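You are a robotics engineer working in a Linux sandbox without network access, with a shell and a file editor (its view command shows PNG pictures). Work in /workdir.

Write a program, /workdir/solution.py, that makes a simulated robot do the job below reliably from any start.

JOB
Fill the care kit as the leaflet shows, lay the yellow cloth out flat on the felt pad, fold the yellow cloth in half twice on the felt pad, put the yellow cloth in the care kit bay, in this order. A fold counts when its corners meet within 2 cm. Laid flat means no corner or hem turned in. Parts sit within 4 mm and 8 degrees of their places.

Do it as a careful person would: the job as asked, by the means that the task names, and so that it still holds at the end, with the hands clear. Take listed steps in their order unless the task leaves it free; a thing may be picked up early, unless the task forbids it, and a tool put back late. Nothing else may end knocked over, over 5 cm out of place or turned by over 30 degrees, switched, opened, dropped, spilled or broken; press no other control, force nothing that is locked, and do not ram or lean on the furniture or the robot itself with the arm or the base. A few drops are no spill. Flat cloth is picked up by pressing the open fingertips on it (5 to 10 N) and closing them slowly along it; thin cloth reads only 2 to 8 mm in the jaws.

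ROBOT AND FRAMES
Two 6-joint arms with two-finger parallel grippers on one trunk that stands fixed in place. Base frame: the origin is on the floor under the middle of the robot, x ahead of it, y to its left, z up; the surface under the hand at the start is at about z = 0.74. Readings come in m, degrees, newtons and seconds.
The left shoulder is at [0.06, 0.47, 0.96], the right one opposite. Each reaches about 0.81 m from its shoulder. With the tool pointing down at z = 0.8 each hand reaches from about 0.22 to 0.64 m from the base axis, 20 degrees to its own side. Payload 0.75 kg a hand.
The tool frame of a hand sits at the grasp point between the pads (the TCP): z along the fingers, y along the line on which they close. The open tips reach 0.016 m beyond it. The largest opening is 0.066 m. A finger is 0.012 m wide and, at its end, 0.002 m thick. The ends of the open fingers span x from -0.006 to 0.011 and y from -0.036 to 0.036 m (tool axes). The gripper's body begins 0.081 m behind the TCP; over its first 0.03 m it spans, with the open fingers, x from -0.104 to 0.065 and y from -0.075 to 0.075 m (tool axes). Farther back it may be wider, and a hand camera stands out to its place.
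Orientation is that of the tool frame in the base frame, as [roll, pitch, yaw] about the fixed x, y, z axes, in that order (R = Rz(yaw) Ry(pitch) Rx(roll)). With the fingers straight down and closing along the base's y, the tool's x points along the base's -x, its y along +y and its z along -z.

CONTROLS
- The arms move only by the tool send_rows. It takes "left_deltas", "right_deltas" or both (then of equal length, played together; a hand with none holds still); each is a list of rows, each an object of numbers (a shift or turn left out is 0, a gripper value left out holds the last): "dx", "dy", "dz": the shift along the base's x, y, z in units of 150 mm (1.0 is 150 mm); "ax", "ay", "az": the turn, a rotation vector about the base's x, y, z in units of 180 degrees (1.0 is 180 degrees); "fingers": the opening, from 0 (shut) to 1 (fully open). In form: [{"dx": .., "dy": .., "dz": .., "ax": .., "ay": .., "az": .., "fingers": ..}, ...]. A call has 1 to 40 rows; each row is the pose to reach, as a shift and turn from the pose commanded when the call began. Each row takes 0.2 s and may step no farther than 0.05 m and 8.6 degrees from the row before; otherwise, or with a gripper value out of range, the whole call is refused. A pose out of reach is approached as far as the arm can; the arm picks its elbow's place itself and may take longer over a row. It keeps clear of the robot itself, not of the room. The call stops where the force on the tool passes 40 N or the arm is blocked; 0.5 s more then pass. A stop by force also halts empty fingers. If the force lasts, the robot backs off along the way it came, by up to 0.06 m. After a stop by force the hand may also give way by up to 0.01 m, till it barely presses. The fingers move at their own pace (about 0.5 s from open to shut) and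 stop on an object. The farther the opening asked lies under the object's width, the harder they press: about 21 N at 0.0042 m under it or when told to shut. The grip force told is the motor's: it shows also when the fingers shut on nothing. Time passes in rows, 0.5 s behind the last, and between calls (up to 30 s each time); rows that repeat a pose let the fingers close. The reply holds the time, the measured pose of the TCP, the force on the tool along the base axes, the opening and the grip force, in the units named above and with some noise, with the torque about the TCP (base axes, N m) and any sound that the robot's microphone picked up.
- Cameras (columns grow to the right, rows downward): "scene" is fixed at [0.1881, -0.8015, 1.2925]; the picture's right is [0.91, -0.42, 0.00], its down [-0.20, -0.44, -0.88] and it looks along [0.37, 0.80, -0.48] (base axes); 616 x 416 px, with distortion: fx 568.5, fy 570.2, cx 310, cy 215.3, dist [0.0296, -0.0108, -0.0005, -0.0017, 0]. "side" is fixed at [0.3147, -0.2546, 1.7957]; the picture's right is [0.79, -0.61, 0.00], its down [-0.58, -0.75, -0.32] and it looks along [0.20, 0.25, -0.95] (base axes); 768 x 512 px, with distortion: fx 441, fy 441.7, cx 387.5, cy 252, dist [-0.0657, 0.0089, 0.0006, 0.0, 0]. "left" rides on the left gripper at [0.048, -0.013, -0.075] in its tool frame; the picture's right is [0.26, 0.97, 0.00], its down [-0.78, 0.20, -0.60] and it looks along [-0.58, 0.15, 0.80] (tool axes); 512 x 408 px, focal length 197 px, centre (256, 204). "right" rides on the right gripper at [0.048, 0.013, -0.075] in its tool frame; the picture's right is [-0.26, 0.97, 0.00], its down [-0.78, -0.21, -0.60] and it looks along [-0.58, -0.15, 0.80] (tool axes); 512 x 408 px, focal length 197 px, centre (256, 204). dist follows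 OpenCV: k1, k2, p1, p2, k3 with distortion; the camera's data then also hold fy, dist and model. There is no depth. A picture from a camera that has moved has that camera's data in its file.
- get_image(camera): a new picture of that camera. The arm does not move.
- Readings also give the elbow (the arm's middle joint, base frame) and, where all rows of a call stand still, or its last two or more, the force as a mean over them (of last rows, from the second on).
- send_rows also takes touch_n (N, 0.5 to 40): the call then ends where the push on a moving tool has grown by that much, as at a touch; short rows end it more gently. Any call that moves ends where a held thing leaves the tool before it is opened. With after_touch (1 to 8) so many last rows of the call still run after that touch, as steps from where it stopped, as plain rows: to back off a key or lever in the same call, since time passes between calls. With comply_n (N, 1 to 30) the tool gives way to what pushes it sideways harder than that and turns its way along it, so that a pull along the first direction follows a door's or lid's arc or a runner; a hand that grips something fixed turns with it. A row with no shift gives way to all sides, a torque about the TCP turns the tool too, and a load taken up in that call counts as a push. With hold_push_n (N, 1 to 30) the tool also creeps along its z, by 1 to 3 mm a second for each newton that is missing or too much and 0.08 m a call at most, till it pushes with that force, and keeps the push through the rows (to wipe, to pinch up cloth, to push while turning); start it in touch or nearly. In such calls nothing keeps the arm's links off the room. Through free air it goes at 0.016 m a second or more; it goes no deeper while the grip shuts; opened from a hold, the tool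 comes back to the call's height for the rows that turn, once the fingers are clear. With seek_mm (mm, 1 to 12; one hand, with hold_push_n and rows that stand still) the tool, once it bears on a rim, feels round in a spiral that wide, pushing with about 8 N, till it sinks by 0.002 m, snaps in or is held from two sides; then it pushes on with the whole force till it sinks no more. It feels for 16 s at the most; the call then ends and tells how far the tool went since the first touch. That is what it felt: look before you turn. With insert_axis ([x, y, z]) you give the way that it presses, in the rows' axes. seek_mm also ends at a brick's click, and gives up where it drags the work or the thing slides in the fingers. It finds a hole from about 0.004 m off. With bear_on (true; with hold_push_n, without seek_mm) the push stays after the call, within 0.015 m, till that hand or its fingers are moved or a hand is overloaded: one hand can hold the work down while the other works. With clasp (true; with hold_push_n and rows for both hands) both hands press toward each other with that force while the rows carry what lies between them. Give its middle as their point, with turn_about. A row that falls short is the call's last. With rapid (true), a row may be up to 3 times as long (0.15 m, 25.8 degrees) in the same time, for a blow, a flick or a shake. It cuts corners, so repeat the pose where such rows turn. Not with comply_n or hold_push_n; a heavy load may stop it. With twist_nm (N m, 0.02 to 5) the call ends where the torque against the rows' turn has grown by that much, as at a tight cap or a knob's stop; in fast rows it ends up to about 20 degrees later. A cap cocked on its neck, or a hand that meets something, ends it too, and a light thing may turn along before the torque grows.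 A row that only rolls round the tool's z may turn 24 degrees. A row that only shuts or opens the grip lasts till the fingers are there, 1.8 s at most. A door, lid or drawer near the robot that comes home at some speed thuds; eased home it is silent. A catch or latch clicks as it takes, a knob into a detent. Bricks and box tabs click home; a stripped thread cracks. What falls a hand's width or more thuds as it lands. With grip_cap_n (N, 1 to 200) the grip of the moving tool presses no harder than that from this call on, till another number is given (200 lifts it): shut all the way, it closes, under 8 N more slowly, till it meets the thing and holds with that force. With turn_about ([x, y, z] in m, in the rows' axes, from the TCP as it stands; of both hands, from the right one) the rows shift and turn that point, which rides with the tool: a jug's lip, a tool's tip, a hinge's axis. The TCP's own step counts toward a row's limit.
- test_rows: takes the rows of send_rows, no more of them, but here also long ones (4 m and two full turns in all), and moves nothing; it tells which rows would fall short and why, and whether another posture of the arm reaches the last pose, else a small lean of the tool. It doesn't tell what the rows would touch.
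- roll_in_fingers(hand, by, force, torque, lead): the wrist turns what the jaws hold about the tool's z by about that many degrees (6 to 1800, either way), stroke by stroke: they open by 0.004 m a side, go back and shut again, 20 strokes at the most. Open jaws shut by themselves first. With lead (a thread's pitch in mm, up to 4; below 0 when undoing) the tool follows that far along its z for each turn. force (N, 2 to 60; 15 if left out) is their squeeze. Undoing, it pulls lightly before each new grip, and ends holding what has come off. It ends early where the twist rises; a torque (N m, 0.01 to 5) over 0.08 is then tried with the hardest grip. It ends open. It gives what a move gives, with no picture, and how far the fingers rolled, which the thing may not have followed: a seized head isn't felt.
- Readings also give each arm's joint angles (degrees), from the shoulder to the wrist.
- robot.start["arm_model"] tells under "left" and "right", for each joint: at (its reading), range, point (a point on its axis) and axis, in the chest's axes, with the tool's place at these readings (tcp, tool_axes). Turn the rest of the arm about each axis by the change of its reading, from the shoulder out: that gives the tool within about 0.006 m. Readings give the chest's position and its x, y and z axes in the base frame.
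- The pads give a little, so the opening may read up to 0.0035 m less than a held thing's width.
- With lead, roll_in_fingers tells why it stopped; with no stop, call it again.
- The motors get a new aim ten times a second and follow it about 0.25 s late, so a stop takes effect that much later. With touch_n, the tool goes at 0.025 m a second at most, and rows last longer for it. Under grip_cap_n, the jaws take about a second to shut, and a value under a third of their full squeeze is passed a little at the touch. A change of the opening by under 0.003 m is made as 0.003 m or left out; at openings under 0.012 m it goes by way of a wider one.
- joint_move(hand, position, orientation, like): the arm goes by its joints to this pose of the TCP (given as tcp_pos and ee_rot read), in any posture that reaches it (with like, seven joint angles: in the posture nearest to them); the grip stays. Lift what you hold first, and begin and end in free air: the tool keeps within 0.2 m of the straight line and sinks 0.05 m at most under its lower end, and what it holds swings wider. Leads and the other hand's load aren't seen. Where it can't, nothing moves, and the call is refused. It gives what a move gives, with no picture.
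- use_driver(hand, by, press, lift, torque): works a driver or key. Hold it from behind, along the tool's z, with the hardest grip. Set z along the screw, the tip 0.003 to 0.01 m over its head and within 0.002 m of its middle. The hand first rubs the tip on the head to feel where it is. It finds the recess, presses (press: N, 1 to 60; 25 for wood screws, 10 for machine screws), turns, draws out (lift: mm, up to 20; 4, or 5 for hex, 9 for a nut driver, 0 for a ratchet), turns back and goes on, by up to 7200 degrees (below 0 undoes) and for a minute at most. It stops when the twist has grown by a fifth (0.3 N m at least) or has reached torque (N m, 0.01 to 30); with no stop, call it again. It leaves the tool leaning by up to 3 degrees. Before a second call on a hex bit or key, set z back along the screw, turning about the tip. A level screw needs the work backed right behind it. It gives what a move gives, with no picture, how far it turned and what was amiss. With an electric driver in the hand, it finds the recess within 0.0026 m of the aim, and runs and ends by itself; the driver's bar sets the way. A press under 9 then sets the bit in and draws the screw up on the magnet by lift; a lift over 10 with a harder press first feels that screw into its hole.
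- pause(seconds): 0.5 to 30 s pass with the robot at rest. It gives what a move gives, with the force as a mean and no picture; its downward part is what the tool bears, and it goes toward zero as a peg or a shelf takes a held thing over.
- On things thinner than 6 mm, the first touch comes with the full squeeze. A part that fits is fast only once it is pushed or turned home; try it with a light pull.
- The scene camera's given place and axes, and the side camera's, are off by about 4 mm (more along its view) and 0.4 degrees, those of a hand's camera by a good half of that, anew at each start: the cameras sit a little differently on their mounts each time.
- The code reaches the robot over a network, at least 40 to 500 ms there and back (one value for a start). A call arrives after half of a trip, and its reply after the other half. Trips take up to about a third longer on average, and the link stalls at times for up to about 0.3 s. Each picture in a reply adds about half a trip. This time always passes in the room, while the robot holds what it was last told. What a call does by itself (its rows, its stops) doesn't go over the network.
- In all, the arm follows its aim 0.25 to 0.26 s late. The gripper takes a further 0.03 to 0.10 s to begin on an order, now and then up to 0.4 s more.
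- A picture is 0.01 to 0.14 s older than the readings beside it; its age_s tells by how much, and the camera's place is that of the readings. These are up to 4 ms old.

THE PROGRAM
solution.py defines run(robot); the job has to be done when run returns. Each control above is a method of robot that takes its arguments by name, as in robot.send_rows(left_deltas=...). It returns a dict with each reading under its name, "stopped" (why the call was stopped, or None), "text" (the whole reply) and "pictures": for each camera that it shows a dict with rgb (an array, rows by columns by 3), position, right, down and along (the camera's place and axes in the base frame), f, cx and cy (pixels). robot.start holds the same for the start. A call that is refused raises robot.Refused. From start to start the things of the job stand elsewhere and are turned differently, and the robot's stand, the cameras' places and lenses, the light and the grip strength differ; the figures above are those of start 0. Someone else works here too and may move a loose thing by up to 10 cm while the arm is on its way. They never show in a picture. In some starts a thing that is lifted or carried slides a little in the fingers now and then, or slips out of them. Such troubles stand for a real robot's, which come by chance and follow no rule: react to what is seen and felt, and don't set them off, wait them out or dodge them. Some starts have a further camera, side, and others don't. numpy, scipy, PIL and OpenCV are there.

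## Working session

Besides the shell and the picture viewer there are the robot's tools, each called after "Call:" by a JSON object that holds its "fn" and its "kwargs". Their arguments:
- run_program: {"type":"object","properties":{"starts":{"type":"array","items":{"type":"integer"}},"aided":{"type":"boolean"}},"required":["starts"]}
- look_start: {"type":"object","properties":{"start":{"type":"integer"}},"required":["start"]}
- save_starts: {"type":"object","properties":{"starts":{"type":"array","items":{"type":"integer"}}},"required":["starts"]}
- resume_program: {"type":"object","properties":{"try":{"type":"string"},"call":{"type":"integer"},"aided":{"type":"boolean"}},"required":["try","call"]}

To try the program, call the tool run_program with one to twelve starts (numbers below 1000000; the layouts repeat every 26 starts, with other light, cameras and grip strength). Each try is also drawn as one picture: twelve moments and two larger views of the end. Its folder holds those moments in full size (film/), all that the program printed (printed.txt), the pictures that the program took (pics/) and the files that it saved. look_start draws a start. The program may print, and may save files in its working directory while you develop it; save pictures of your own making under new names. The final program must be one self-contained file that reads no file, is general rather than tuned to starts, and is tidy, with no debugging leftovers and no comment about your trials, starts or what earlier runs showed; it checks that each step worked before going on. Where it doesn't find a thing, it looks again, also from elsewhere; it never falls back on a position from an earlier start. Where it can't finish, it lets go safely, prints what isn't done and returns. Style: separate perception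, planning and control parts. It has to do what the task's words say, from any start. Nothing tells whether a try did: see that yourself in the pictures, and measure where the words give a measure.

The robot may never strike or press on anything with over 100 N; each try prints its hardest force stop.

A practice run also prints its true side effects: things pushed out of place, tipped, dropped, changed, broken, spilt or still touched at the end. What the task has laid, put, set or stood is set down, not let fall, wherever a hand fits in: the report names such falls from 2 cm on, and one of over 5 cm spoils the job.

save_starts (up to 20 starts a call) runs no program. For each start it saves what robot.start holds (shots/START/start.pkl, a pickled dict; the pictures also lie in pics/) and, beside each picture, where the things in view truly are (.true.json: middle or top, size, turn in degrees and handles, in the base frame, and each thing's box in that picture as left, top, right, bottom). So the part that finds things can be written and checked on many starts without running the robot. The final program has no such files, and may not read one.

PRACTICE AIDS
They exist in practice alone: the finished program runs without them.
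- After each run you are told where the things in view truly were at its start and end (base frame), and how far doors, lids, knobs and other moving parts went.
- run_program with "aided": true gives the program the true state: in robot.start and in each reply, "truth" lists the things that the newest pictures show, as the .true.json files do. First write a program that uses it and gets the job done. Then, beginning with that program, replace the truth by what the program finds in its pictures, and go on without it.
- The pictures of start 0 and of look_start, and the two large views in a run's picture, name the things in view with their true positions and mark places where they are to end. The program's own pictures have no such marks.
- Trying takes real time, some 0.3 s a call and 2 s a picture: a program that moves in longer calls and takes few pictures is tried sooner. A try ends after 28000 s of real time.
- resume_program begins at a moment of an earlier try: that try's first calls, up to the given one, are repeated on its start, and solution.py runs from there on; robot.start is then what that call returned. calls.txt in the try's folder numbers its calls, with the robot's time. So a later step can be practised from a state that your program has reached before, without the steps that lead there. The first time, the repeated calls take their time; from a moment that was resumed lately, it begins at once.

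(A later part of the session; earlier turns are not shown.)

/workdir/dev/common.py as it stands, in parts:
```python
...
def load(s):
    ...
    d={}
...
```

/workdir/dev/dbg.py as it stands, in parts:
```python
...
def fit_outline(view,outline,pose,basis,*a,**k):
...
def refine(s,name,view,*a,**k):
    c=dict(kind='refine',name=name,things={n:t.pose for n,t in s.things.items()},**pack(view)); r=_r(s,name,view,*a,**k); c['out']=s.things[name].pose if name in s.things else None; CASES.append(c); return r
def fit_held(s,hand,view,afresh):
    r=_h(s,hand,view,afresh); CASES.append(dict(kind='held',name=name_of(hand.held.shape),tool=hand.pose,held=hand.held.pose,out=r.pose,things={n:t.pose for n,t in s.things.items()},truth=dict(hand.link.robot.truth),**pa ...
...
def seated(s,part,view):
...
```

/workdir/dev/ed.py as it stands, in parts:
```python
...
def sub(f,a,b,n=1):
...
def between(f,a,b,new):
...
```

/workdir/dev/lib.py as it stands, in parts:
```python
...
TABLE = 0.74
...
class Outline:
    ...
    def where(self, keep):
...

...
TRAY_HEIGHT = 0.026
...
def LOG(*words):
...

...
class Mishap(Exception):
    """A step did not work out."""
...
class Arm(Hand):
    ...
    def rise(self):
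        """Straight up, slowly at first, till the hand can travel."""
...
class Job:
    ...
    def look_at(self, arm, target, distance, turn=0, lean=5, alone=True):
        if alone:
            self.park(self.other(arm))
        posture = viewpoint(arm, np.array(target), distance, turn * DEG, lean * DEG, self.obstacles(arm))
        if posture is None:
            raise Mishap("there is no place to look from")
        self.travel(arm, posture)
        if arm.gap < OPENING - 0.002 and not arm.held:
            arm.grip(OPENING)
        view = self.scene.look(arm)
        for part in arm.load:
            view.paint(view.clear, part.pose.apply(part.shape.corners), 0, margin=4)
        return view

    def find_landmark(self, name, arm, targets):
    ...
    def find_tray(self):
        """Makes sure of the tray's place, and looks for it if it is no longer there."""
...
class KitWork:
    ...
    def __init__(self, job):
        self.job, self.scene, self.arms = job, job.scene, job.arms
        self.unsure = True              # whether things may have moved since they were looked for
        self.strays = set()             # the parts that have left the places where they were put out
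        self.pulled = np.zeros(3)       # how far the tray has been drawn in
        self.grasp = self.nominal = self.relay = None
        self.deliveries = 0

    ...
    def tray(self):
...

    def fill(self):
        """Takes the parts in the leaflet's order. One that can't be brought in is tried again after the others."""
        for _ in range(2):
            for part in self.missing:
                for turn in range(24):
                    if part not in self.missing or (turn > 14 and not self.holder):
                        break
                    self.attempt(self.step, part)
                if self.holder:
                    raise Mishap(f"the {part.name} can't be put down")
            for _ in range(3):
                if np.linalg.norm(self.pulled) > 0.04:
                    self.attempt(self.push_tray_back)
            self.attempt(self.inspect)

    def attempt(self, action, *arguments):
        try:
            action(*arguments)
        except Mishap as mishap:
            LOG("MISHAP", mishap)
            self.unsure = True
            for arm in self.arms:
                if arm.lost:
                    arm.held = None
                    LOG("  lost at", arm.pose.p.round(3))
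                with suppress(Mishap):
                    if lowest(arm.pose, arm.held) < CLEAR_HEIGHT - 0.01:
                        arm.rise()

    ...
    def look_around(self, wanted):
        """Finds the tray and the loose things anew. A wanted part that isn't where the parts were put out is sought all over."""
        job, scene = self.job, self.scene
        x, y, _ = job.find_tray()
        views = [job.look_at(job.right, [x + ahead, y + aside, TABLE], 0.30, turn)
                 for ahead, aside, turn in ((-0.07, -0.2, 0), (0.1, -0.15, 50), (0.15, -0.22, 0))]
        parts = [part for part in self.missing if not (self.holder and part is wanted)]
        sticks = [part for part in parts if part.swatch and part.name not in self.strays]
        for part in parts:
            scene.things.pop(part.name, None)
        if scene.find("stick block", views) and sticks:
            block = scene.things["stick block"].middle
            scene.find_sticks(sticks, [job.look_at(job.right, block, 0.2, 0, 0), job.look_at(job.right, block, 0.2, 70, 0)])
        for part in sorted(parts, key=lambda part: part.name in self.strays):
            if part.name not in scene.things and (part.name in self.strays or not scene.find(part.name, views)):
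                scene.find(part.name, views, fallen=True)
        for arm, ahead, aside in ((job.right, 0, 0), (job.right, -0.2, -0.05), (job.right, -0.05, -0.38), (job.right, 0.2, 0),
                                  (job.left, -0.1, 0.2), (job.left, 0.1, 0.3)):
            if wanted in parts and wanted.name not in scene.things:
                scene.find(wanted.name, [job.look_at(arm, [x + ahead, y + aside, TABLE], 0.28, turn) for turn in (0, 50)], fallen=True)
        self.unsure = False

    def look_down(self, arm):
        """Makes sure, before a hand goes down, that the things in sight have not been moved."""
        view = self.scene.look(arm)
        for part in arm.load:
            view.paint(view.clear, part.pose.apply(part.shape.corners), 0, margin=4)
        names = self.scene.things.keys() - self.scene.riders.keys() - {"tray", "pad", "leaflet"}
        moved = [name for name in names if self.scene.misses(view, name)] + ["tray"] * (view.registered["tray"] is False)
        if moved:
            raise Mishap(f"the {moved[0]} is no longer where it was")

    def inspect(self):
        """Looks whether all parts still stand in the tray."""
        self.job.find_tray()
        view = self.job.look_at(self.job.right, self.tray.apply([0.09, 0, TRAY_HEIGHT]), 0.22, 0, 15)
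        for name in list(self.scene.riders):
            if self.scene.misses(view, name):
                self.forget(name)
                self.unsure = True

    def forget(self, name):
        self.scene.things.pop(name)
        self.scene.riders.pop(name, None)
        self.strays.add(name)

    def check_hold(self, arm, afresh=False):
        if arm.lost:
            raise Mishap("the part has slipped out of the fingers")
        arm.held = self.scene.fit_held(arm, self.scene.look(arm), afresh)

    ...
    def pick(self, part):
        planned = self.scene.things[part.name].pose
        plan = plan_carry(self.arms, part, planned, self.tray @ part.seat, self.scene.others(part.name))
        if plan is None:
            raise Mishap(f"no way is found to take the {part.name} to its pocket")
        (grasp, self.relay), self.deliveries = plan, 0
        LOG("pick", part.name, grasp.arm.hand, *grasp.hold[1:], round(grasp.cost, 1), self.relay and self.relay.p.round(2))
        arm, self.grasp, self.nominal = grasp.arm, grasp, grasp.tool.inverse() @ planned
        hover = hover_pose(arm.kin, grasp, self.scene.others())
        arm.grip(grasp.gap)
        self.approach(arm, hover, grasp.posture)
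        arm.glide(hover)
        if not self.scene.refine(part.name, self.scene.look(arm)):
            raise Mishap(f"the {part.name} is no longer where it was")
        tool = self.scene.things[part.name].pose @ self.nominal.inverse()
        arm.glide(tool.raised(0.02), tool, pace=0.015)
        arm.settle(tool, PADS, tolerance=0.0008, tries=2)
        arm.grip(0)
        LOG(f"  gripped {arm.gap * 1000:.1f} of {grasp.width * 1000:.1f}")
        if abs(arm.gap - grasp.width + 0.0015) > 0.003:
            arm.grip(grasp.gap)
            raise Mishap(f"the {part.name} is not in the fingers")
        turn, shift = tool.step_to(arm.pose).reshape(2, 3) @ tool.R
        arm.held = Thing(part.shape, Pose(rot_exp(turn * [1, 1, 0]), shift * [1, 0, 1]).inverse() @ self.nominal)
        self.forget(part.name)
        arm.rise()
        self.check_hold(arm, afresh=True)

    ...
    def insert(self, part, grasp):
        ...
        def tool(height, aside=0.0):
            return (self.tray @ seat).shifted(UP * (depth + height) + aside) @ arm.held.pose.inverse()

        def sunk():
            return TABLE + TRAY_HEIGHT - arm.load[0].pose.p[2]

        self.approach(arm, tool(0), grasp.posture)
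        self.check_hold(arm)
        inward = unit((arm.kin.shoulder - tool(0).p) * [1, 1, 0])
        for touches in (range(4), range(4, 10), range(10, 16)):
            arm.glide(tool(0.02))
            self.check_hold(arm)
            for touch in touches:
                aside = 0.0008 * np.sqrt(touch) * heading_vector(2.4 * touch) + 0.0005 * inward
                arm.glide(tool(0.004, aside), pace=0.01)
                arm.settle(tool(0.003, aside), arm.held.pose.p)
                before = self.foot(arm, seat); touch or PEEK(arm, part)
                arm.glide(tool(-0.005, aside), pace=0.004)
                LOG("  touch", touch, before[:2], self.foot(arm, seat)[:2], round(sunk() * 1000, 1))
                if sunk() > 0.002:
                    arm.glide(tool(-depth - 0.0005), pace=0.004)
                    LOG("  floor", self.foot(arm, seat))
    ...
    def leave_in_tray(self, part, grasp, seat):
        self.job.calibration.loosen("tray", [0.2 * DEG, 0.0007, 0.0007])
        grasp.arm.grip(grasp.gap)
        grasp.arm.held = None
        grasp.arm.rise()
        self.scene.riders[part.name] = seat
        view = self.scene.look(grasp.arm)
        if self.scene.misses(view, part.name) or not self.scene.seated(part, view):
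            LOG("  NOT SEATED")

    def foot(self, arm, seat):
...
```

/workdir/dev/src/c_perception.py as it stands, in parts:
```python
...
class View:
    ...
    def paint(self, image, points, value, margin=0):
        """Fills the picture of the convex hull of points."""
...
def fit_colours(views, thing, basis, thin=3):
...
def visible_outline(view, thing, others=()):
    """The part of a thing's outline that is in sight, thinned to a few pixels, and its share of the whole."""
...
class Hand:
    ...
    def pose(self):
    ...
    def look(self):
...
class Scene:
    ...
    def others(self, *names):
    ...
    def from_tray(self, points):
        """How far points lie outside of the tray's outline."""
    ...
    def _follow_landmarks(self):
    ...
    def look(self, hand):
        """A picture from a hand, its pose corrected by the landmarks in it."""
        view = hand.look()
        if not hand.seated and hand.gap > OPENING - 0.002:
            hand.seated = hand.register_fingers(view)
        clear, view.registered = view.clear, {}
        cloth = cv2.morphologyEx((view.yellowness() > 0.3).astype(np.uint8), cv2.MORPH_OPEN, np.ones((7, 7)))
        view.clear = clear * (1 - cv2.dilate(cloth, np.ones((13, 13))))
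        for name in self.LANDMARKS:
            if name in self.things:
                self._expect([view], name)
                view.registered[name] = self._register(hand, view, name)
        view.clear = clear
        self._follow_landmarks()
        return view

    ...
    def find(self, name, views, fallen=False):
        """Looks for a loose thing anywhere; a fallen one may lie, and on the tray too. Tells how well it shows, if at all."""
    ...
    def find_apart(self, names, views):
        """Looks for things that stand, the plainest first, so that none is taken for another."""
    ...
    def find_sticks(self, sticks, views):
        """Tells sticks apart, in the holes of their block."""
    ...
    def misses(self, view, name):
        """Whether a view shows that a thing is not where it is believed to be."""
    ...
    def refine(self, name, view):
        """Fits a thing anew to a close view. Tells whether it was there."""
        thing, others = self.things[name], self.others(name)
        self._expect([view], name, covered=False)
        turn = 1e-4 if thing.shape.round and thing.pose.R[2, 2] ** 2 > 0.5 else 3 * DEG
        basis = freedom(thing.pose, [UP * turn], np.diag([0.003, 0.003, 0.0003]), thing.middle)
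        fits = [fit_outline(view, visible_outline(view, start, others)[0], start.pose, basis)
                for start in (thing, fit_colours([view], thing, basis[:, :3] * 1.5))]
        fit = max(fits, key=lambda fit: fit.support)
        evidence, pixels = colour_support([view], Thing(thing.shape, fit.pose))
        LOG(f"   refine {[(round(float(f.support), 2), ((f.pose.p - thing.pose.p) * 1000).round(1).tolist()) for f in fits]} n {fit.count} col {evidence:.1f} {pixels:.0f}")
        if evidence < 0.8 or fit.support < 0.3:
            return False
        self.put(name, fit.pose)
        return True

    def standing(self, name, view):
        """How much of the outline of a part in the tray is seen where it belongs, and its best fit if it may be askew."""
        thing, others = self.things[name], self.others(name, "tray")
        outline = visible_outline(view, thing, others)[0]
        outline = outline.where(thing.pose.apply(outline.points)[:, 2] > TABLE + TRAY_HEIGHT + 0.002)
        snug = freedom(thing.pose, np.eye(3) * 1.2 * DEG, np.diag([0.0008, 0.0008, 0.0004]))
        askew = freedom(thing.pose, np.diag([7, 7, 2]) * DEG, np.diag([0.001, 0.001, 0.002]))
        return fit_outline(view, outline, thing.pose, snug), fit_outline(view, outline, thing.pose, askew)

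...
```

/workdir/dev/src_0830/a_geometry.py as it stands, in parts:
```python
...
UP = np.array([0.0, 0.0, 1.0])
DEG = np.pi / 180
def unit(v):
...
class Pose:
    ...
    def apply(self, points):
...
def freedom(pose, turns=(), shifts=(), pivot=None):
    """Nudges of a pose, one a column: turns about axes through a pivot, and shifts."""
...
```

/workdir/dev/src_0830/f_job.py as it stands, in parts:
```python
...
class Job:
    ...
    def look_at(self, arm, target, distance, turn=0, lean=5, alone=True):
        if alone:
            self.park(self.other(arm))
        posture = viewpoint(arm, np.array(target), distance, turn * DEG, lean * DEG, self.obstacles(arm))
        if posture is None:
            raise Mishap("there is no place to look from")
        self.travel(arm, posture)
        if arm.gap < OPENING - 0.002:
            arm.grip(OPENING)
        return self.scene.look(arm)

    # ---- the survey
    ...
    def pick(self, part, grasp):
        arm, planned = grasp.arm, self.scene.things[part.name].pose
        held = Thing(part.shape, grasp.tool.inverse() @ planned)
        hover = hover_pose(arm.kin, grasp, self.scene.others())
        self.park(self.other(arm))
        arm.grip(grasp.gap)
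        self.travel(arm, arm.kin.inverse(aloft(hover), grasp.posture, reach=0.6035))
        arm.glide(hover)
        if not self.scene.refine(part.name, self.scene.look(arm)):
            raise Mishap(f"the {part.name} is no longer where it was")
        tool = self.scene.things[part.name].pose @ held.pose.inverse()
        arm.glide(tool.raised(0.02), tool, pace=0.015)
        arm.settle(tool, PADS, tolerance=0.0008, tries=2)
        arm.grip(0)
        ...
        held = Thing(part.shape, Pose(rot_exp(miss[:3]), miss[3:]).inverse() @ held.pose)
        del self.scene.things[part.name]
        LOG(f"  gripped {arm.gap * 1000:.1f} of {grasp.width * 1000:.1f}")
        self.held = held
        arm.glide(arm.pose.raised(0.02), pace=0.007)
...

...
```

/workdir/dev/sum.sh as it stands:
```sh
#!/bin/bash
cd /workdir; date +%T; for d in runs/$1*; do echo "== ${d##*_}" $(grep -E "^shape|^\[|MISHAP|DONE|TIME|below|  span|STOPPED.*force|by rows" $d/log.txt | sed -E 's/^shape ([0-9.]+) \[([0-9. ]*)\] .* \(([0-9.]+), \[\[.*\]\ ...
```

```bash
cd /workdir/dev; ./sum.sh 102 70 | cut -c1-1500 | head -120
```

```text
08:55:01
== start0 <0.2 40,89,181> 37:lo 51:apex .304 75:nb .216 96:flat .219 <1.0 256,272,384> 113:slide <0.99 258,260,384> 124:slide <1.0 257,261,384> 135:slide <1.0 259,261,385> 145:fold_once .215 166:lower_hem below [([31,142,-3],1.6,[-6,14,-18]),([-19,-126,-3],1.6,[2,0,-4])] .217 178:lower_hem below [([49,129,-3],1.8,[-5,12,-18]),([-16,-132,-3],0.9,[7,-4,-4])] .214 189:lower_hem below [([38,129,-3],1.8,[-6,12,-19]),([-12,-134,-3],1.2,[4,-1,-4])] .214 200:lower_hem below [([36,130,-3],1.5,[-6,13,-19]),([-7,-135,-3],1,[6,-2,-4])] MISHAP the lower corners don't lie open 205:put_down <0.59 64,116,285> 223:lo 243:apex .211 264:nb .095 276:lo 295:apex .303 317:nb .212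 339:flat .204 TIME (0.97,[257,264,269,270,362,386])
== start1 <0.2 40,89,181> 36:lo 50:apex .296 75:nb .218 88:lo STOPPED stopped (right hand): the force on the tool passed its limit MISHAP stopped (right hand): the force on the tool passed its limit at 103:put_down <0.23 17,89,156> 118:lo MISHAP the cloth is out of reach 131:put_down <0.22 20,63,97> 146:lo MISHAP the cloth is out of reach 158:put_down <0.17 19,28,164> 173:lo MISHAP the cloth is out of reach 185:put_down <0.16 18,38,169> 199:lo MISHAP the cloth is out of reach 211:put_down <0.14 12,27,92> 225:lo 243:apex .219 265:nb .084 277:lo 291:apex .277 315:nb .197 329:lo 342:apex .315 363:nb .193 MISHAP no two nbing corners are found 376:put_down TIME (0.69,[150,172,212,217,253,332])
== start10 <0.2 40,89,181> 36:lo 55:apex MISHAP the cloth is not in the fingers 57:put_down <0.43 83,129,326> 77:lo 91:apex .279 115:nb .205 138:flat .207 <0.93 244,265,381> 164:lo 178:apex .277 201:nb .197 221:flat .192 TIME (0.84,[228,236,254,263,321,371])
== start13 <0.2 40,89,181> 36:lo 50:apex .271 73:nb .199 94:flat .22 <0.98 264,270,388> 113:slide <0.98 265,266,388> 125:slide <0.98 265,269,386> 137:fold_once .214 159:lower_hem MISHAP a pose on the way is out of reach 159:put_down <0.57 72,94,289> 176:lo 190:apex .306 220:nb .224 242:flat .225 <0.95 250,266,372> 260:slide <0.97 262,264,379> 285:flat .206 TIME (0.98,[261,266,268,269,368,385])
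== start16 <0.2 40,89,181> 44:lo 64:apex .292 87:nb .201 99:lo (right hand): the force on the tool passed its limit MISHAP stopped in row 4 (right hand): the force on the tool passed its 118:put_down <0.32 54,129,329> 134:lo MISHAP the cloth is out of reach 147:put_down <0.18 31,83,121> 161:lo MISHAP the cloth is out of reach 173:put_down <0.16 41,41,135> 188:lo MISHAP the cloth is out of reach 200:put_down <0.18 32,58,122> 214:lo MISHAP the cloth is out of reach 226:put_down <0.2 27,38,97> 240:lo MISHAP the cloth is out of reach 252:put_down TIME (0.19,[34,42,46,73,85,111])
== start2 <0.2 40,89,181> 37:lo MISHAP the cloth is not in the fingers 40:put_down <0.34 68,74,169> 54:lo 72:apex .265 94:nb .194 108:lo MISHAP the cloth is out of reach 121:put_down <0.26 71,80,182> 135:lo MISHAP the cloth is out of reach 147:put_down <0.19 31,46,147> 161:lo MISHAP the cloth is out of reach 173:put_down <0.18 37,44,119> 188:lo MISHAP the cloth is out of reach 200:put_down <0.2 33,64,160> 214:lo 233:apex .305 254:nb .191 268:lo 283:apex .303 306:nb .194 319:lo 338:apex .185 358:nb .311 (right hand): the force on the tool passed its limit 381:flat .204 TIME (0.91,[222,251,268,274,334,380])
== start3 <0.2 40,89,181> 36:lo 49:apex .295 74:nb .208 94:flat .215 <0.92 227,249,389> 113:slide <0.92 227,250,387> 123:slide <0.98 266,270,389> 136:slide <0.99 267,272,391> 148:fold_once 148:slide <0.99 269,269,392> 167:slide <0.99 267,273,390> 180:slide <0.99 268,272,390> 194:slide <0.99 267,274,390> 206:slide <0.99 268,272,390> 221:slide <1.0 267,273,388> 233:slide <1.0 268,271,390> 245:slide <1.0 267,273,389> 258:slide <0.99 268,271,390> 270:slide TIME (0.99,[268,274,274,274,381,390])
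== start4 <0.2 40,89,181> 44:lo 57:apex .294 81:nb .199 93:lo 113:apex .319 134:nb .205 155:flat .225 <0.97 259,265,382> 173:slide <0.97 260,261,384> 184:slide <0.97 261,264,387> 196:fold_once .216 217:lower_hem below [([-1,151,-3],0.4,[3,1,-5]),([17,-137,-3],1.7,[13,-26,-4])] .219 229:lower_hem below [([-0,155,-3],0.5,[2,2,-4]),([58,-136,-3],1.3,[65,-27,-4])] MISHAP the cloth can't be carried there 234:put_down TIME (0.62,[69,131,230,255,263,270])
== start5 <0.2 40,89,181> 36:lo 49:apex .288 73:nb .193 93:flat .202 <0.93 225,262,379> 109:slide <0.95 225,262,381> 132:flat .206 <1.0 271,271,389> 149:slide <0.99 265,271,387> 159:fold_once .211 180:lower_hem below [None,([-42,-118,-3],1.1,[-28,-17,-4])] .209 191:lower_hem below [None,([-52,-141,-3],2.6,[-30,-33,-4])] .212 203:lower_hem below [None,([-49,-143,-3],2.5,[-30,-34,-4])] .21 214:lower_hem below [None,([-48,-151,-3],2.7,[-28,-39,-4])] MISHAP the lower corners don't lie open 219:put_down <0.48 35,85,269> 237:lo 250:apex .309 271:nb .197 284:lo 303:apex .192 323:nb .308 338:lo 358:apex .305 380:nb .188 MISHAP no two nbing corners are found 392:put_down TIME (0.68,[193,211,230,264,275,353])
== start6 <0.2 40,89,181> 37:lo 56:apex .246 78:nb .211 92:lo 112:apex .311 134:nb .205 154:flat .211 <0.94 247,269,381> 171:slide <0.96 250,270,384> 195:flat .197 <0.98 267,270,383> 212:slide <0.98 266,267,380> 225:fold_once .208 246:lower_hem below [([-2,118,-3],1.2,[-16,0,-17]),([21,-139,-3],0.4,[-3,-3,-5])] .212 258:lower_hem below [([6,120,-3],1,[-15,0,-19]),([24,-129,-3],0.4,[-5,-1,-5])] .211 269:lower_hem below [([4,121,-3],1.2,[-15,-1,-19]),([25,-132,-3],0.4,[-3,-4,-5])] .21 280:lower_hem below [([-6,124,-3],1.4,[-15,0,-18]),([18,-132,-3],0.4,[-4,-5,-5])] TIME (0.44,[15,19,241,251,259,269])
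== start8 <0.2 40,89,181> 36:lo 50:apex .248 71:nb .18 91:flat .198 <0.52 55,188,322> 115:lo (right hand): the force on the tool passed its limit 130:apex .271 151:nb .151 170:flat .206 <0.86 210,245,381> 187:slide <0.87 211,245,379> 211:flat .211 MISHAP the cloth is not in the fingers 220:put_down <0.89 240,245,383> 239:lo 254:apex .269 276:nb .172 296:flat .203 TIME (0.96,[260,262,264,268,364,381])
== start9 <0.2 40,89,181> MISHAP the cloth is not in the fingers 37:put_down <0.2 35,91,177> 52:lo 72:apex .302 95:nb .191 108:lo 122:apex .287 144:nb .197 158:lo 179:apex .228 200:nb .098 MISHAP no two nbing corners are found 212:put_down <0.28 40,66,211> 225:lo 246:apex .154 MISHAP the cloth is out of reach 260:put_down MISHAP2 the cloth can't be carried there
```

```bash
cd /workdir/dev; cat o_nb.py; cat o_ap.py | head -40; ls o_*.py; grep -h "tip " ../runs/102*/log.txt ../runs/101*/log.txt | head -80
```

```text
from off import *
from common import save,sheet
import re,sys
lib.LOG=lambda *a:None
ims=[]
for run in sorted(glob.glob(f'/workdir/runs/{sys.argv[1]}_*')):
    run=run.split('/')[-1]; s=run.split('start')[1]; J,L=job(run); txt=open(f'/workdir/runs/{run}/log.txt').read()
    for a in J.arms: a.kin.limits[0,1]=78*DEG
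    for m in re.finditer(r'\[(\d+)\] t=\d+ take_neighbour\n.*?span (\S+)\nlane \[ *(\S+) +(\S+) +\S+ *\] (\d+)(.*?)(?=\[\d+\] t=)',txt,re.S):
        n=int(m[1]); es=[e for e in L if e['n']>n and e['tag']=='take_neighbour' and e['cam']=='right']
        if not es or es[0]['n']>n+25: continue
        e=es[0]; v=view(J,e); v.hide_arm(J.left); c=Cloth([v],J.scene); lane=upright(float(m[3]),float(m[4]),TABLE,int(m[5])*DEG); held=tip_of(J.left.pose)
        k=c.corner_near(lane.apply([0,.14,0]),.08); ok=neighbour(c,held,J.right,J.scene)
        size,half=210,.2; mid=lane.apply([.1,0.03,0])
        g=np.stack(np.meshgrid(np.linspace(mid[1]+half,mid[1]-half,size),np.linspace(mid[0]+half,mid[0]-half,size)),-1)[...,::-1]; g=np.dstack([g,np.full((size,size),FELT)])
        im=np.clip(sample(v.rgb,v.project(g))*.85,0,255).astype(np.uint8).copy()
        px=lambda p:tuple(np.round([(mid[1]+half-p[1])/2/half*(size-1),(mid[0]+half-p[0])/2/half*(size-1)]).astype(int).tolist())
        for q in K(e): cv2.circle(im,px(q),2,(255,0,0) if q[2]<FELT+.02 else (0,0,255),-1)
        T=lambda t,y,col=(255,255,255):cv2.putText(im,t,(2,y),0,.42,col,1)
        T(f"{s}:{n} {m[2]}",12,(0,255,0) if ok else (255,80,80))
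        if k:
            cv2.line(im,px(k.point),px(pinch_spot(k,J.scene).p),(0,255,0),1); sp=pinch_spot(k,J.scene)
            T(f"c{pinch_cost(J.right,k,J.scene):.0f} f{k.flaw:.1f} d{np.linalg.norm(k.point-held):.3f} a{wrap(bearing(held-k.point)-bearing(k.inward))/DEG:.0f} l{k.lengths[1]:.2f}",26)
            T(f"{sp.p[:2].round(2)} {sp.yaw/DEG:.0f}",200)
        ims.append(im)
save('a',sheet(ims,9))
from off import *
from common import save,sheet
import re,sys
lib.LOG=lambda *a:None
ims=[]
for run in sorted(glob.glob(f'/workdir/runs/{sys.argv[1]}_*')):
    run=run.split('/')[-1]; s=run.split('start')[1]; J,L=job(run); txt=open(f'/workdir/runs/{run}/log.txt').read()
    for a in J.arms: a.kin.limits[0,1]=78*DEG
    for m in re.finditer(r'\[(\d+)\] t=\d+ take_apex\n.*?span (\S+)\nlane \[ *(\S+) +(\S+) +\S+ *\] (\S+)',txt,re.S):
        n=int(m[1]); es=[e for e in L if e['n']>n and e['tag']=='take_apex' and e['cam']=='left']
        if not es or es[0]['n']>n+25: continue
        nx=re.search(r'span (\S+)|MISHAP',txt[m.end():])
        e=es[0]; v=view(J,e); v.hide_arm(J.right); c=Cloth([v],J.scene); lane=upright(float(m[3]),float(m[4]),TABLE,int(m[5])*DEG); held=tip_of(J.right.pose)
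        k=apex(c,lane,held,J.left,J.scene)
        size,half=200,.2; mid=lane.apply([.1,0.0,0])
        g=np.stack(np.meshgrid(np.linspace(mid[1]+half,mid[1]-half,size),np.linspace(mid[0]+half,mid[0]-half,size)),-1)[...,::-1]; g=np.dstack([g,np.full((size,size),FELT)])
        im=np.clip(sample(v.rgb,v.project(g))*.85,0,255).astype(np.uint8).copy()
        px=lambda p:tuple(np.round([(mid[1]+half-p[1])/2/half*(size-1),(mid[0]+half-p[0])/2/half*(size-1)]).astype(int).tolist())
        for i,q in enumerate(K(e)): cv2.putText(im,str(i),np.add(px(q),[-4,4]).tolist(),0,.4,(255,0,0),1)
        T=lambda t,y,col=(255,255,255):cv2.putText(im,t,(2,y),0,.42,col,1)
        T(f"{s}:{n} {m[2]} > {nx and nx[1]} f{k.flaw:.1f}",12)
        cv2.line(im,px(k.point),px(pinch_spot(k,J.scene).p),(0,255,0),1)
        ims.append(im)
save('a',sheet(ims,9))
o_ap.py
o_fp.py
o_hang.py
o_lh.py
o_lo.py
o_map.py
o_nb.py
o_t.py
o_tri.py
  tip [ 0.05 -0.03 -0.  ] 0.6 0.2
  tip [ 0.13 -0.04 -0.  ] 1.9 1.9
  tip [ 0.12 -0.06 -0.  ] 1.3 1.7
  tip [ 0.13 -0.01  0.  ] 18.3 1.0
  tip [ 0.03 -0.02  0.  ] 1.1 0.0
  tip [ 0.08  0.02 -0.  ] 0.5 0.3
  tip [ 0.15 -0.03  0.  ] 1.3 2.9
  tip [ 0.16 -0.02  0.  ] 1.5 2.9
  tip [0.22 0.02 0.  ] inf inf
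  tip [0.21 0.01 0.  ] inf inf
  tip [ 0.21 -0.06  0.  ] 1.5 inf
  tip [ 0.2  -0.05  0.  ] 1.3 inf
  tip [ 0.21 -0.    0.  ] 1.6 inf
  tip [ 0.19 -0.01  0.  ] 1.4 inf
  tip [ 0.34  0.01 -0.  ] 2.1 inf
  tip [ 0.34  0.01 -0.  ] 1.9 inf
  tip [ 0.15 -0.02 -0.  ] 1.4 4.8
  tip [ 0.13 -0.01  0.  ] inf 1.0
  tip [ 0.07  0.03 -0.  ] 0.5 0.2
  tip [-0.01  0.01 -0.  ] 0.4 0.0
  tip [ 0.07 -0.03 -0.  ] 1.6 0.6
  tip [ 0.07 -0.05 -0.  ] 2.7 inf
  tip [ 0.09 -0.03 -0.  ] 0.5 1.5
  tip [ 0.06 -0.01 -0.  ] 0.5 0.4
  tip [ 0.09 -0.02 -0.  ] 0.5 0.7
  tip [ 0.02  0.01 -0.  ] 1.0 0.0
  tip [ 0.09 -0.02  0.  ] inf 0.4
  tip [ 0.06  0.04 -0.  ] 0.5 0.2
  tip [ 0.02 -0.03 -0.  ] 0.9 inf
  tip [ 0.   -0.03 -0.  ] 0.6 inf
  tip [0.24 0.   0.  ] 1.2 inf
  tip [ 0.23  0.01 -0.  ] 1.4 inf
  tip [ 0.21 -0.02  0.  ] 1.2 inf
  tip [ 0.2  -0.03 -0.  ] 1.4 inf
  tip [ 0.21 -0.06  0.  ] 2.8 inf
  tip [ 0.24 -0.1   0.  ] 2.2 inf
  tip [ 0.27 -0.07  0.  ] 2.9 inf
  tip [ 0.27 -0.07  0.  ] 2.7 inf
  tip [ 0.28 -0.09  0.  ] 1.8 inf
  tip [ 0.29 -0.09  0.  ] 1.8 inf
  tip [ 0.08 -0.    0.  ] 1.9 0.8
  tip [ 0.08 -0.01  0.  ] 1.7 0.9
  tip [ 0.17 -0.   -0.  ] 0.7 inf
  tip [ 0.17  0.01 -0.  ] 1.5 inf
  tip [ 0.25  0.04 -0.  ] 0.8 inf
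  tip [ 0.24 -0.04  0.  ] 1.4 inf
  tip [ 0.24 -0.01 -0.  ] 1.5 inf
  tip [ 0.24 -0.   -0.  ] 1.1 inf
  tip [ 0.22  0.02 -0.  ] 0.3 inf
  tip [ 0.21  0.02 -0.  ] 0.4 inf
  tip [ 0.07 -0.04 -0.  ] 2.4 0.3
  tip [ 0.01 -0.05 -0.  ] 0.4 0.1
  tip [ 0.03 -0.03  0.  ] 0.9 0.1
  tip [ 0.14  0.04 -0.  ] 1.6 3.7
  tip [0.15 0.05 0.  ] 1.4 6.0
  tip [ 0.08 -0.03 -0.  ] 0.3 0.7
  tip [ 0.06 -0.   -0.  ] 0.5 0.3
  tip [-0.01 -0.   -0.  ] 0.6 inf
  tip [-0.01  0.01 -0.  ] 0.5 0.0
  tip [ 0.09 -0.03 -0.  ] 0.6 0.8
  tip [ 0.01  0.06 -0.  ] 0.2 0.0
  tip [0.14 0.07 0.  ] 3.7 1.8
  tip [ 0.13 -0.05  0.  ] 3.9 2.1
  tip [ 0.02 -0.07  0.  ] 1.9 0.1
  tip [ 0.03 -0.06  0.  ] 1.4 0.2
  tip [ 0.06 -0.    0.  ] inf 0.0
  tip [ 0.08 -0.03 -0.  ] 0.4 0.6
  tip [ 0.03 -0.06  0.  ] 1.7 0.1
  tip [ 0.04 -0.07  0.  ] 1.3 0.4
  tip [ 0.07 -0.04  0.  ] 0.9 0.9
  tip [ 0.06 -0.07 -0.  ] 0.4 0.8
  tip [ 0.07  0.04 -0.  ] 1.1 0.4
  tip [ 0.06 -0.01 -0.  ] 1.5 0.0
  tip [ 0.05 -0.01  0.  ] 1.0 0.0
  tip [ 0.02  0.05 -0.  ] 0.7 0.0
  tip [ 0.16 -0.   -0.  ] 2.8 0.0
  tip [ 0.15  0.01 -0.  ] 2.7 0.0
  tip [0.17 0.06 0.  ] 3.2 0.0
  tip [ 0.15  0.05 -0.  ] 2.0 0.0
```

```bash
cd /workdir/dev; PYTHONPATH=.:$PYTHONPATH python o_nb.py 102 2>&1 | tail -3
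```

```text
(no output)
```

View /workdir/view/a.png

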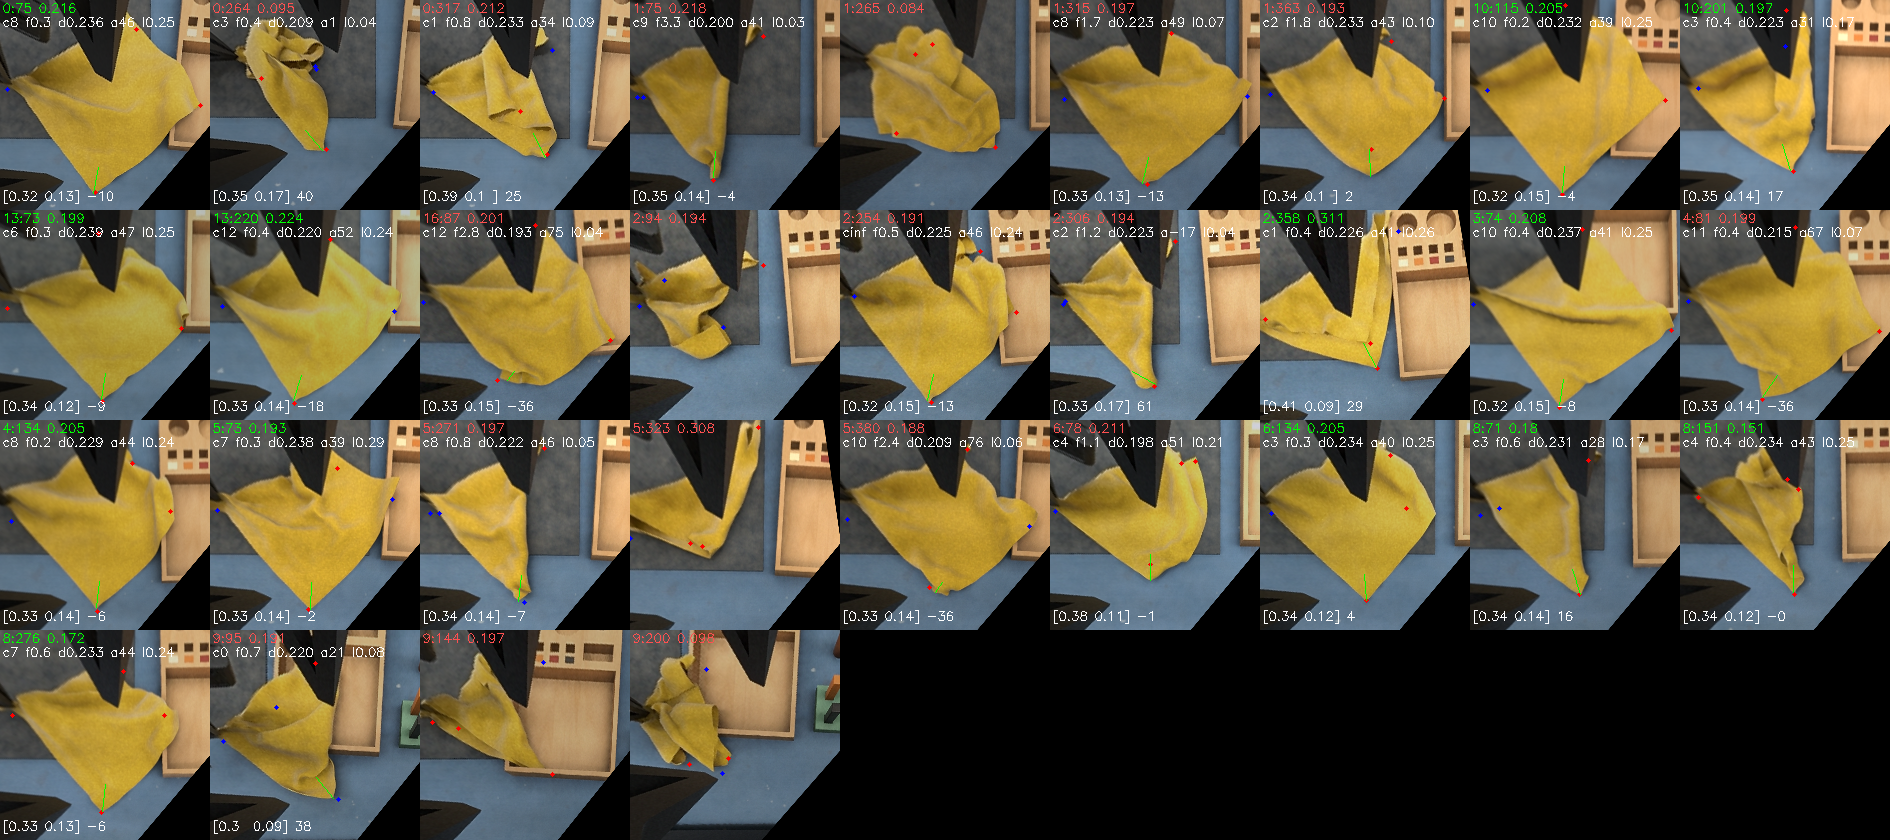

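```bash
cd /workdir/dev; cp -r src src_0900; cat ed.py; cat dbg.py; cat build.py; cat > e.py <<'EOF'
from ed import *
between('c_perception','    def standing(self, name, view):','    def fit_held(', '''    def stands(self, name, view):
        """Whether a part in the tray is seen to stand where it belongs, as far as it is in sight."""
        thing = self.things[name]
        outline = visible_outline(view, thing, self.others(name, "tray"))[0]
        outline = outline.where(thing.pose.apply(outline.points)[:, 2] > TABLE + TRAY_HEIGHT + 0.002)
        play = freedom(thing.pose, np.eye(3) * 1.2 * DEG, np.diag([0.0008, 0.0008, 0.0004]))
        support = fit_outline(view, outline, thing.pose, play).support
        LOG(f"   stands {name} {support:.2f} {len(outline.points)}") if support < 0.6 else 0
        return len(outline.points) < 15 or support > 0.45

''')
sub('c_perception','''        basis = freedom(thing.pose, [UP * turn], np.diag([0.003, 0.003, 0.0003]), thing.middle)
        fits = [fit_outline(view, visible_outline(view, start, others)[0], start.pose, basis)
                for start in (thing, fit_colours([view], thing, basis[:, :3] * 1.5))]''','''        on_tray = self.from_tray(thing.middle) < 0
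        tilt = 5 * DEG if on_tray else 1e-4
        basis = freedom(thing.pose, np.diag([tilt, tilt, turn]), np.diag([0.003, 0.003, 0.0003]), thing.middle)
        fits = [fit_outline(view, visible_outline(view, start, others)[0], start.pose, basis)
                for start in (thing, fit_colours([view], thing, basis[:, 2:5] * 1.5))]''')
sub('c_perception','if evidence < 0.8 or fit.support < 0.3:','if (evidence < 0.8 and not on_tray) or fit.support < 0.3:')
between('f_job','    def fill(self):','    def attempt(', '''    def fill(self):
        """Takes the parts in the leaflet's order. One that can't be brought in is tried again after the others."""
        for _ in range(3):
            for part in self.missing:
                for turn in range(24):
                    if part not in self.missing or (turn > 14 and not self.holder):
                        break
                    self.attempt(self.step, part)
                if self.holder:
                    raise Mishap(f"the {part.name} can't be put down")
            for _ in range(3):
                if np.linalg.norm(self.pulled) > 0.04:
                    self.attempt(self.push_tray_back)
            self.attempt(self.inspect)
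            if not self.missing:
                break

''')
between('f_job','        views = [job.look_at(job.right, [x + ahead','        for arm, ahead, aside in (', '''        views = [job.look_at(job.right, [x + ahead, y + aside, TABLE], 0.30, turn)
                 for ahead, aside, turn in ((-0.07, -0.2, 0), (0.1, -0.15, 50), (0.15, -0.22, 0), (0.18, -0.04, 0))]
        parts = [part for part in self.missing if not (self.holder and part is wanted)]
        for part in parts:
            scene.things.pop(part.name, None)
        tidy = [part for part in parts if part.name not in self.strays]
        sticks = [part for part in tidy if part.swatch]
        if scene.find("stick block", views) and sticks:
            block = scene.things["stick block"].middle
            scene.find_sticks(sticks, [job.look_at(job.right, block, 0.2, 0, 0), job.look_at(job.right, block, 0.2, 70, 0)])
        scene.find_apart([part.name for part in tidy if not part.swatch], views)
        for part in parts:
            if part.name not in scene.things:
                scene.find(part.name, views, fallen=True)
''')
between('f_job','    def look_down(self, arm):','    def check_hold(', '''    def look_down(self, arm):
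        """Makes sure, before a hand goes down, that the things in sight have not been moved."""
        view = self.scene.look(arm)
        names = [name for name, thing in self.scene.things.items()
                 if name not in ("pad", "leaflet") and self.scene.from_tray(thing.middle) > 0]
        moved = [name for name in names if self.scene.misses(view, name)] + ["tray"] * (view.registered["tray"] is False)
        if moved:
            raise Mishap(f"the {moved[0]} is no longer where it was")

    def inspect(self):
        """Looks, from two sides if need be, whether the parts stand in their pockets. One that doesn't is missing again."""
        self.job.find_tray()
        doubtful = list(self.scene.riders)
        for turn in (0, 50):
            if doubtful:
                view = self.job.look_at(self.job.right, self.tray.apply([0.09, 0, TRAY_HEIGHT]), 0.22, turn, 15)
                doubtful = [name for name in doubtful if not self.scene.stands(name, view)]
        for name in doubtful:
            LOG("  NOT SEATED", name)
            del self.scene.riders[name]
            self.strays.add(name)

''')
sub('f_job','''        view = self.scene.look(arm)
        for part in arm.load:
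            view.paint(view.clear, part.pose.apply(part.shape.corners), 0, margin=4)
        return view
''','''        return self.scene.look(arm)
''')
sub('c_perception','''        view.clear = clear
        self._follow_landmarks()
        return view
''','''        view.clear = clear
        self._follow_landmarks()
        return view
''')
sub('f_job','''        if not self.scene.refine(part.name, self.scene.look(arm)):
            raise''','''        if not self.scene.refine(part.name, self.scene.look(arm)):
            (self.strays if part.name in self.missed else self.missed).add(part.name)
            raise''')
sub('f_job','''        self.strays = set()             # the parts that have left the places where they were put out
''','''        self.missed = set()             # the parts that have once not been where they were seen
        self.strays = set()             # the parts that no longer stand as they were put out
''')
sub('f_job','''        self.forget(part.name)
        arm.rise()''','''        del self.scene.things[part.name]
        self.strays.add(part.name)
        arm.rise()''')
sub('f_job','''        inward = unit((arm.kin.shoulder - tool(0).p) * [1, 1, 0])
''','')
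sub('f_job',' + 0.0005 * inward','')
sub('f_job','''        view = self.scene.look(grasp.arm)
        if self.scene.misses(view, part.name) or not self.scene.seated(part, view):
            LOG("  NOT SEATED")
''','''        if not self.scene.stands(part.name, self.scene.look(grasp.arm)):
            self.inspect()
''')
EOF
grep -n "def freedom" -A12 src/a_geometry.py; grep -n "arm.load\|hand.load" src/*.py
```

```text
"""editing helpers (development only)"""
def sub(f,a,b,n=1):
    f='/workdir/dev/'+(f if '/' in f or f.startswith(('m_','cz')) else 'src/'+f)+('' if f.endswith('.py') else '.py')
    s=open(f).read(); assert a in s,(f,a); open(f,'w').write(s.replace(a,b) if n==0 else s.replace(a,b,n))
def between(f,a,b,new):
    f='/workdir/dev/src/'+f+'.py'; s=open(f).read(); i=s.index(a); j=len(s) if b is None else s.index(b,i+1); open(f,'w').write(s[:i]+new+s[j:])
"""records every edge fit for later viewing (development only)"""
import lib,pickle,numpy as np,sys
FITS=[]; _f=lib.fit_outline
def fit_outline(view,outline,pose,basis,*a,**k):
    r=_f(view,outline,pose,basis,*a,**k)
    if not hasattr(view,'u8'): view.u8=np.clip(view.rgb,0,255).astype(np.uint8)
    FITS.append(dict(who=sys._getframe(1).f_code.co_name,im=view.u8,pts=view.project(r.pose.apply(outline.points)).astype(np.float32),sup=r.support,cam=view.pose,pose=r.pose,start=pose,basis=basis,clear=view.clear>0))
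    return r
def dump(): pickle.dump(FITS,open('fits.pkl','wb'))
CASES=[]
def name_of(shape): return [n for n,s in lib.SHAPES.items() if s is shape][0]
def pack(view): return dict(rgb=view.rgb.astype(np.float16),cam=view.pose,clear=view.clear>0)
_r=lib.Scene.refine; _h=lib.Scene.fit_held
def refine(s,name,view,*a,**k):
    c=dict(kind='refine',name=name,things={n:t.pose for n,t in s.things.items()},**pack(view)); r=_r(s,name,view,*a,**k); c['out']=s.things[name].pose if name in s.things else None; CASES.append(c); return r
def fit_held(s,hand,view,afresh):
    r=_h(s,hand,view,afresh); CASES.append(dict(kind='held',name=name_of(hand.held.shape),tool=hand.pose,held=hand.held.pose,out=r.pose,things={n:t.pose for n,t in s.things.items()},truth=dict(hand.link.robot.truth),**pack(view))); return r
_s=lib.Scene.seated
def seated(s,part,view):
    r=_s(s,part,view); CASES.append(dict(kind='seated',name=part.name,out=s.things[part.name].pose,things={n:t.pose for n,t in s.things.items()},**pack(view))); return r
lib.Scene.refine=refine; lib.Scene.fit_held=fit_held; lib.Scene.seated=seated
def dump(): pickle.dump(CASES,open('cases.pkl','wb'))
"""usage: build.py [dev main file]  -> dev/lib.py (always) and solution.py"""
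import glob,sys
src=''.join(open(f).read() for f in sorted(glob.glob('/workdir/dev/src/[a-z]_*.py')))
open('/workdir/dev/lib.py','w').write(src)
if len(sys.argv)>1:
    open('/workdir/solution.py','w').write(src if sys.argv[1]=='final' else open('/workdir/dev/'+sys.argv[1]).read())
104:def freedom(pose, turns=(), shifts=(), pivot=None):
105-    """Nudges of a pose, one a column: turns about axes through a pivot, and shifts."""
106-    arm = np.zeros(3) if pivot is None else pose.p - pivot
107-    columns = [np.r_[turn, np.cross(turn, arm)] for turn in turns]
108-    return np.array(columns + [np.r_[0, 0, 0, shift] for shift in shifts]).T
109-
110-
111-def sliding(pose, shift, turn):
112-    """The freedom of a thing that rests on a level surface."""
113-    return freedom(pose, [UP * turn], np.eye(3)[:2] * shift)
114-
115-
116-class Kinematics:
src/c_perception.py:536:        found = hand.register(view, name, self.others(name) + hand.load)
src/c_perception.py:540:            found = bool(hand.register(view, name, self.others(name) + hand.load))
src/c_perception.py:652:        tool, (part,) = hand.pose, hand.load
src/f_job.py:50:        for part in arm.load:
src/f_job.py:181:        for part in arm.load:
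src/f_job.py:281:            return TABLE + TRAY_HEIGHT - arm.load[0].pose.p[2]
```

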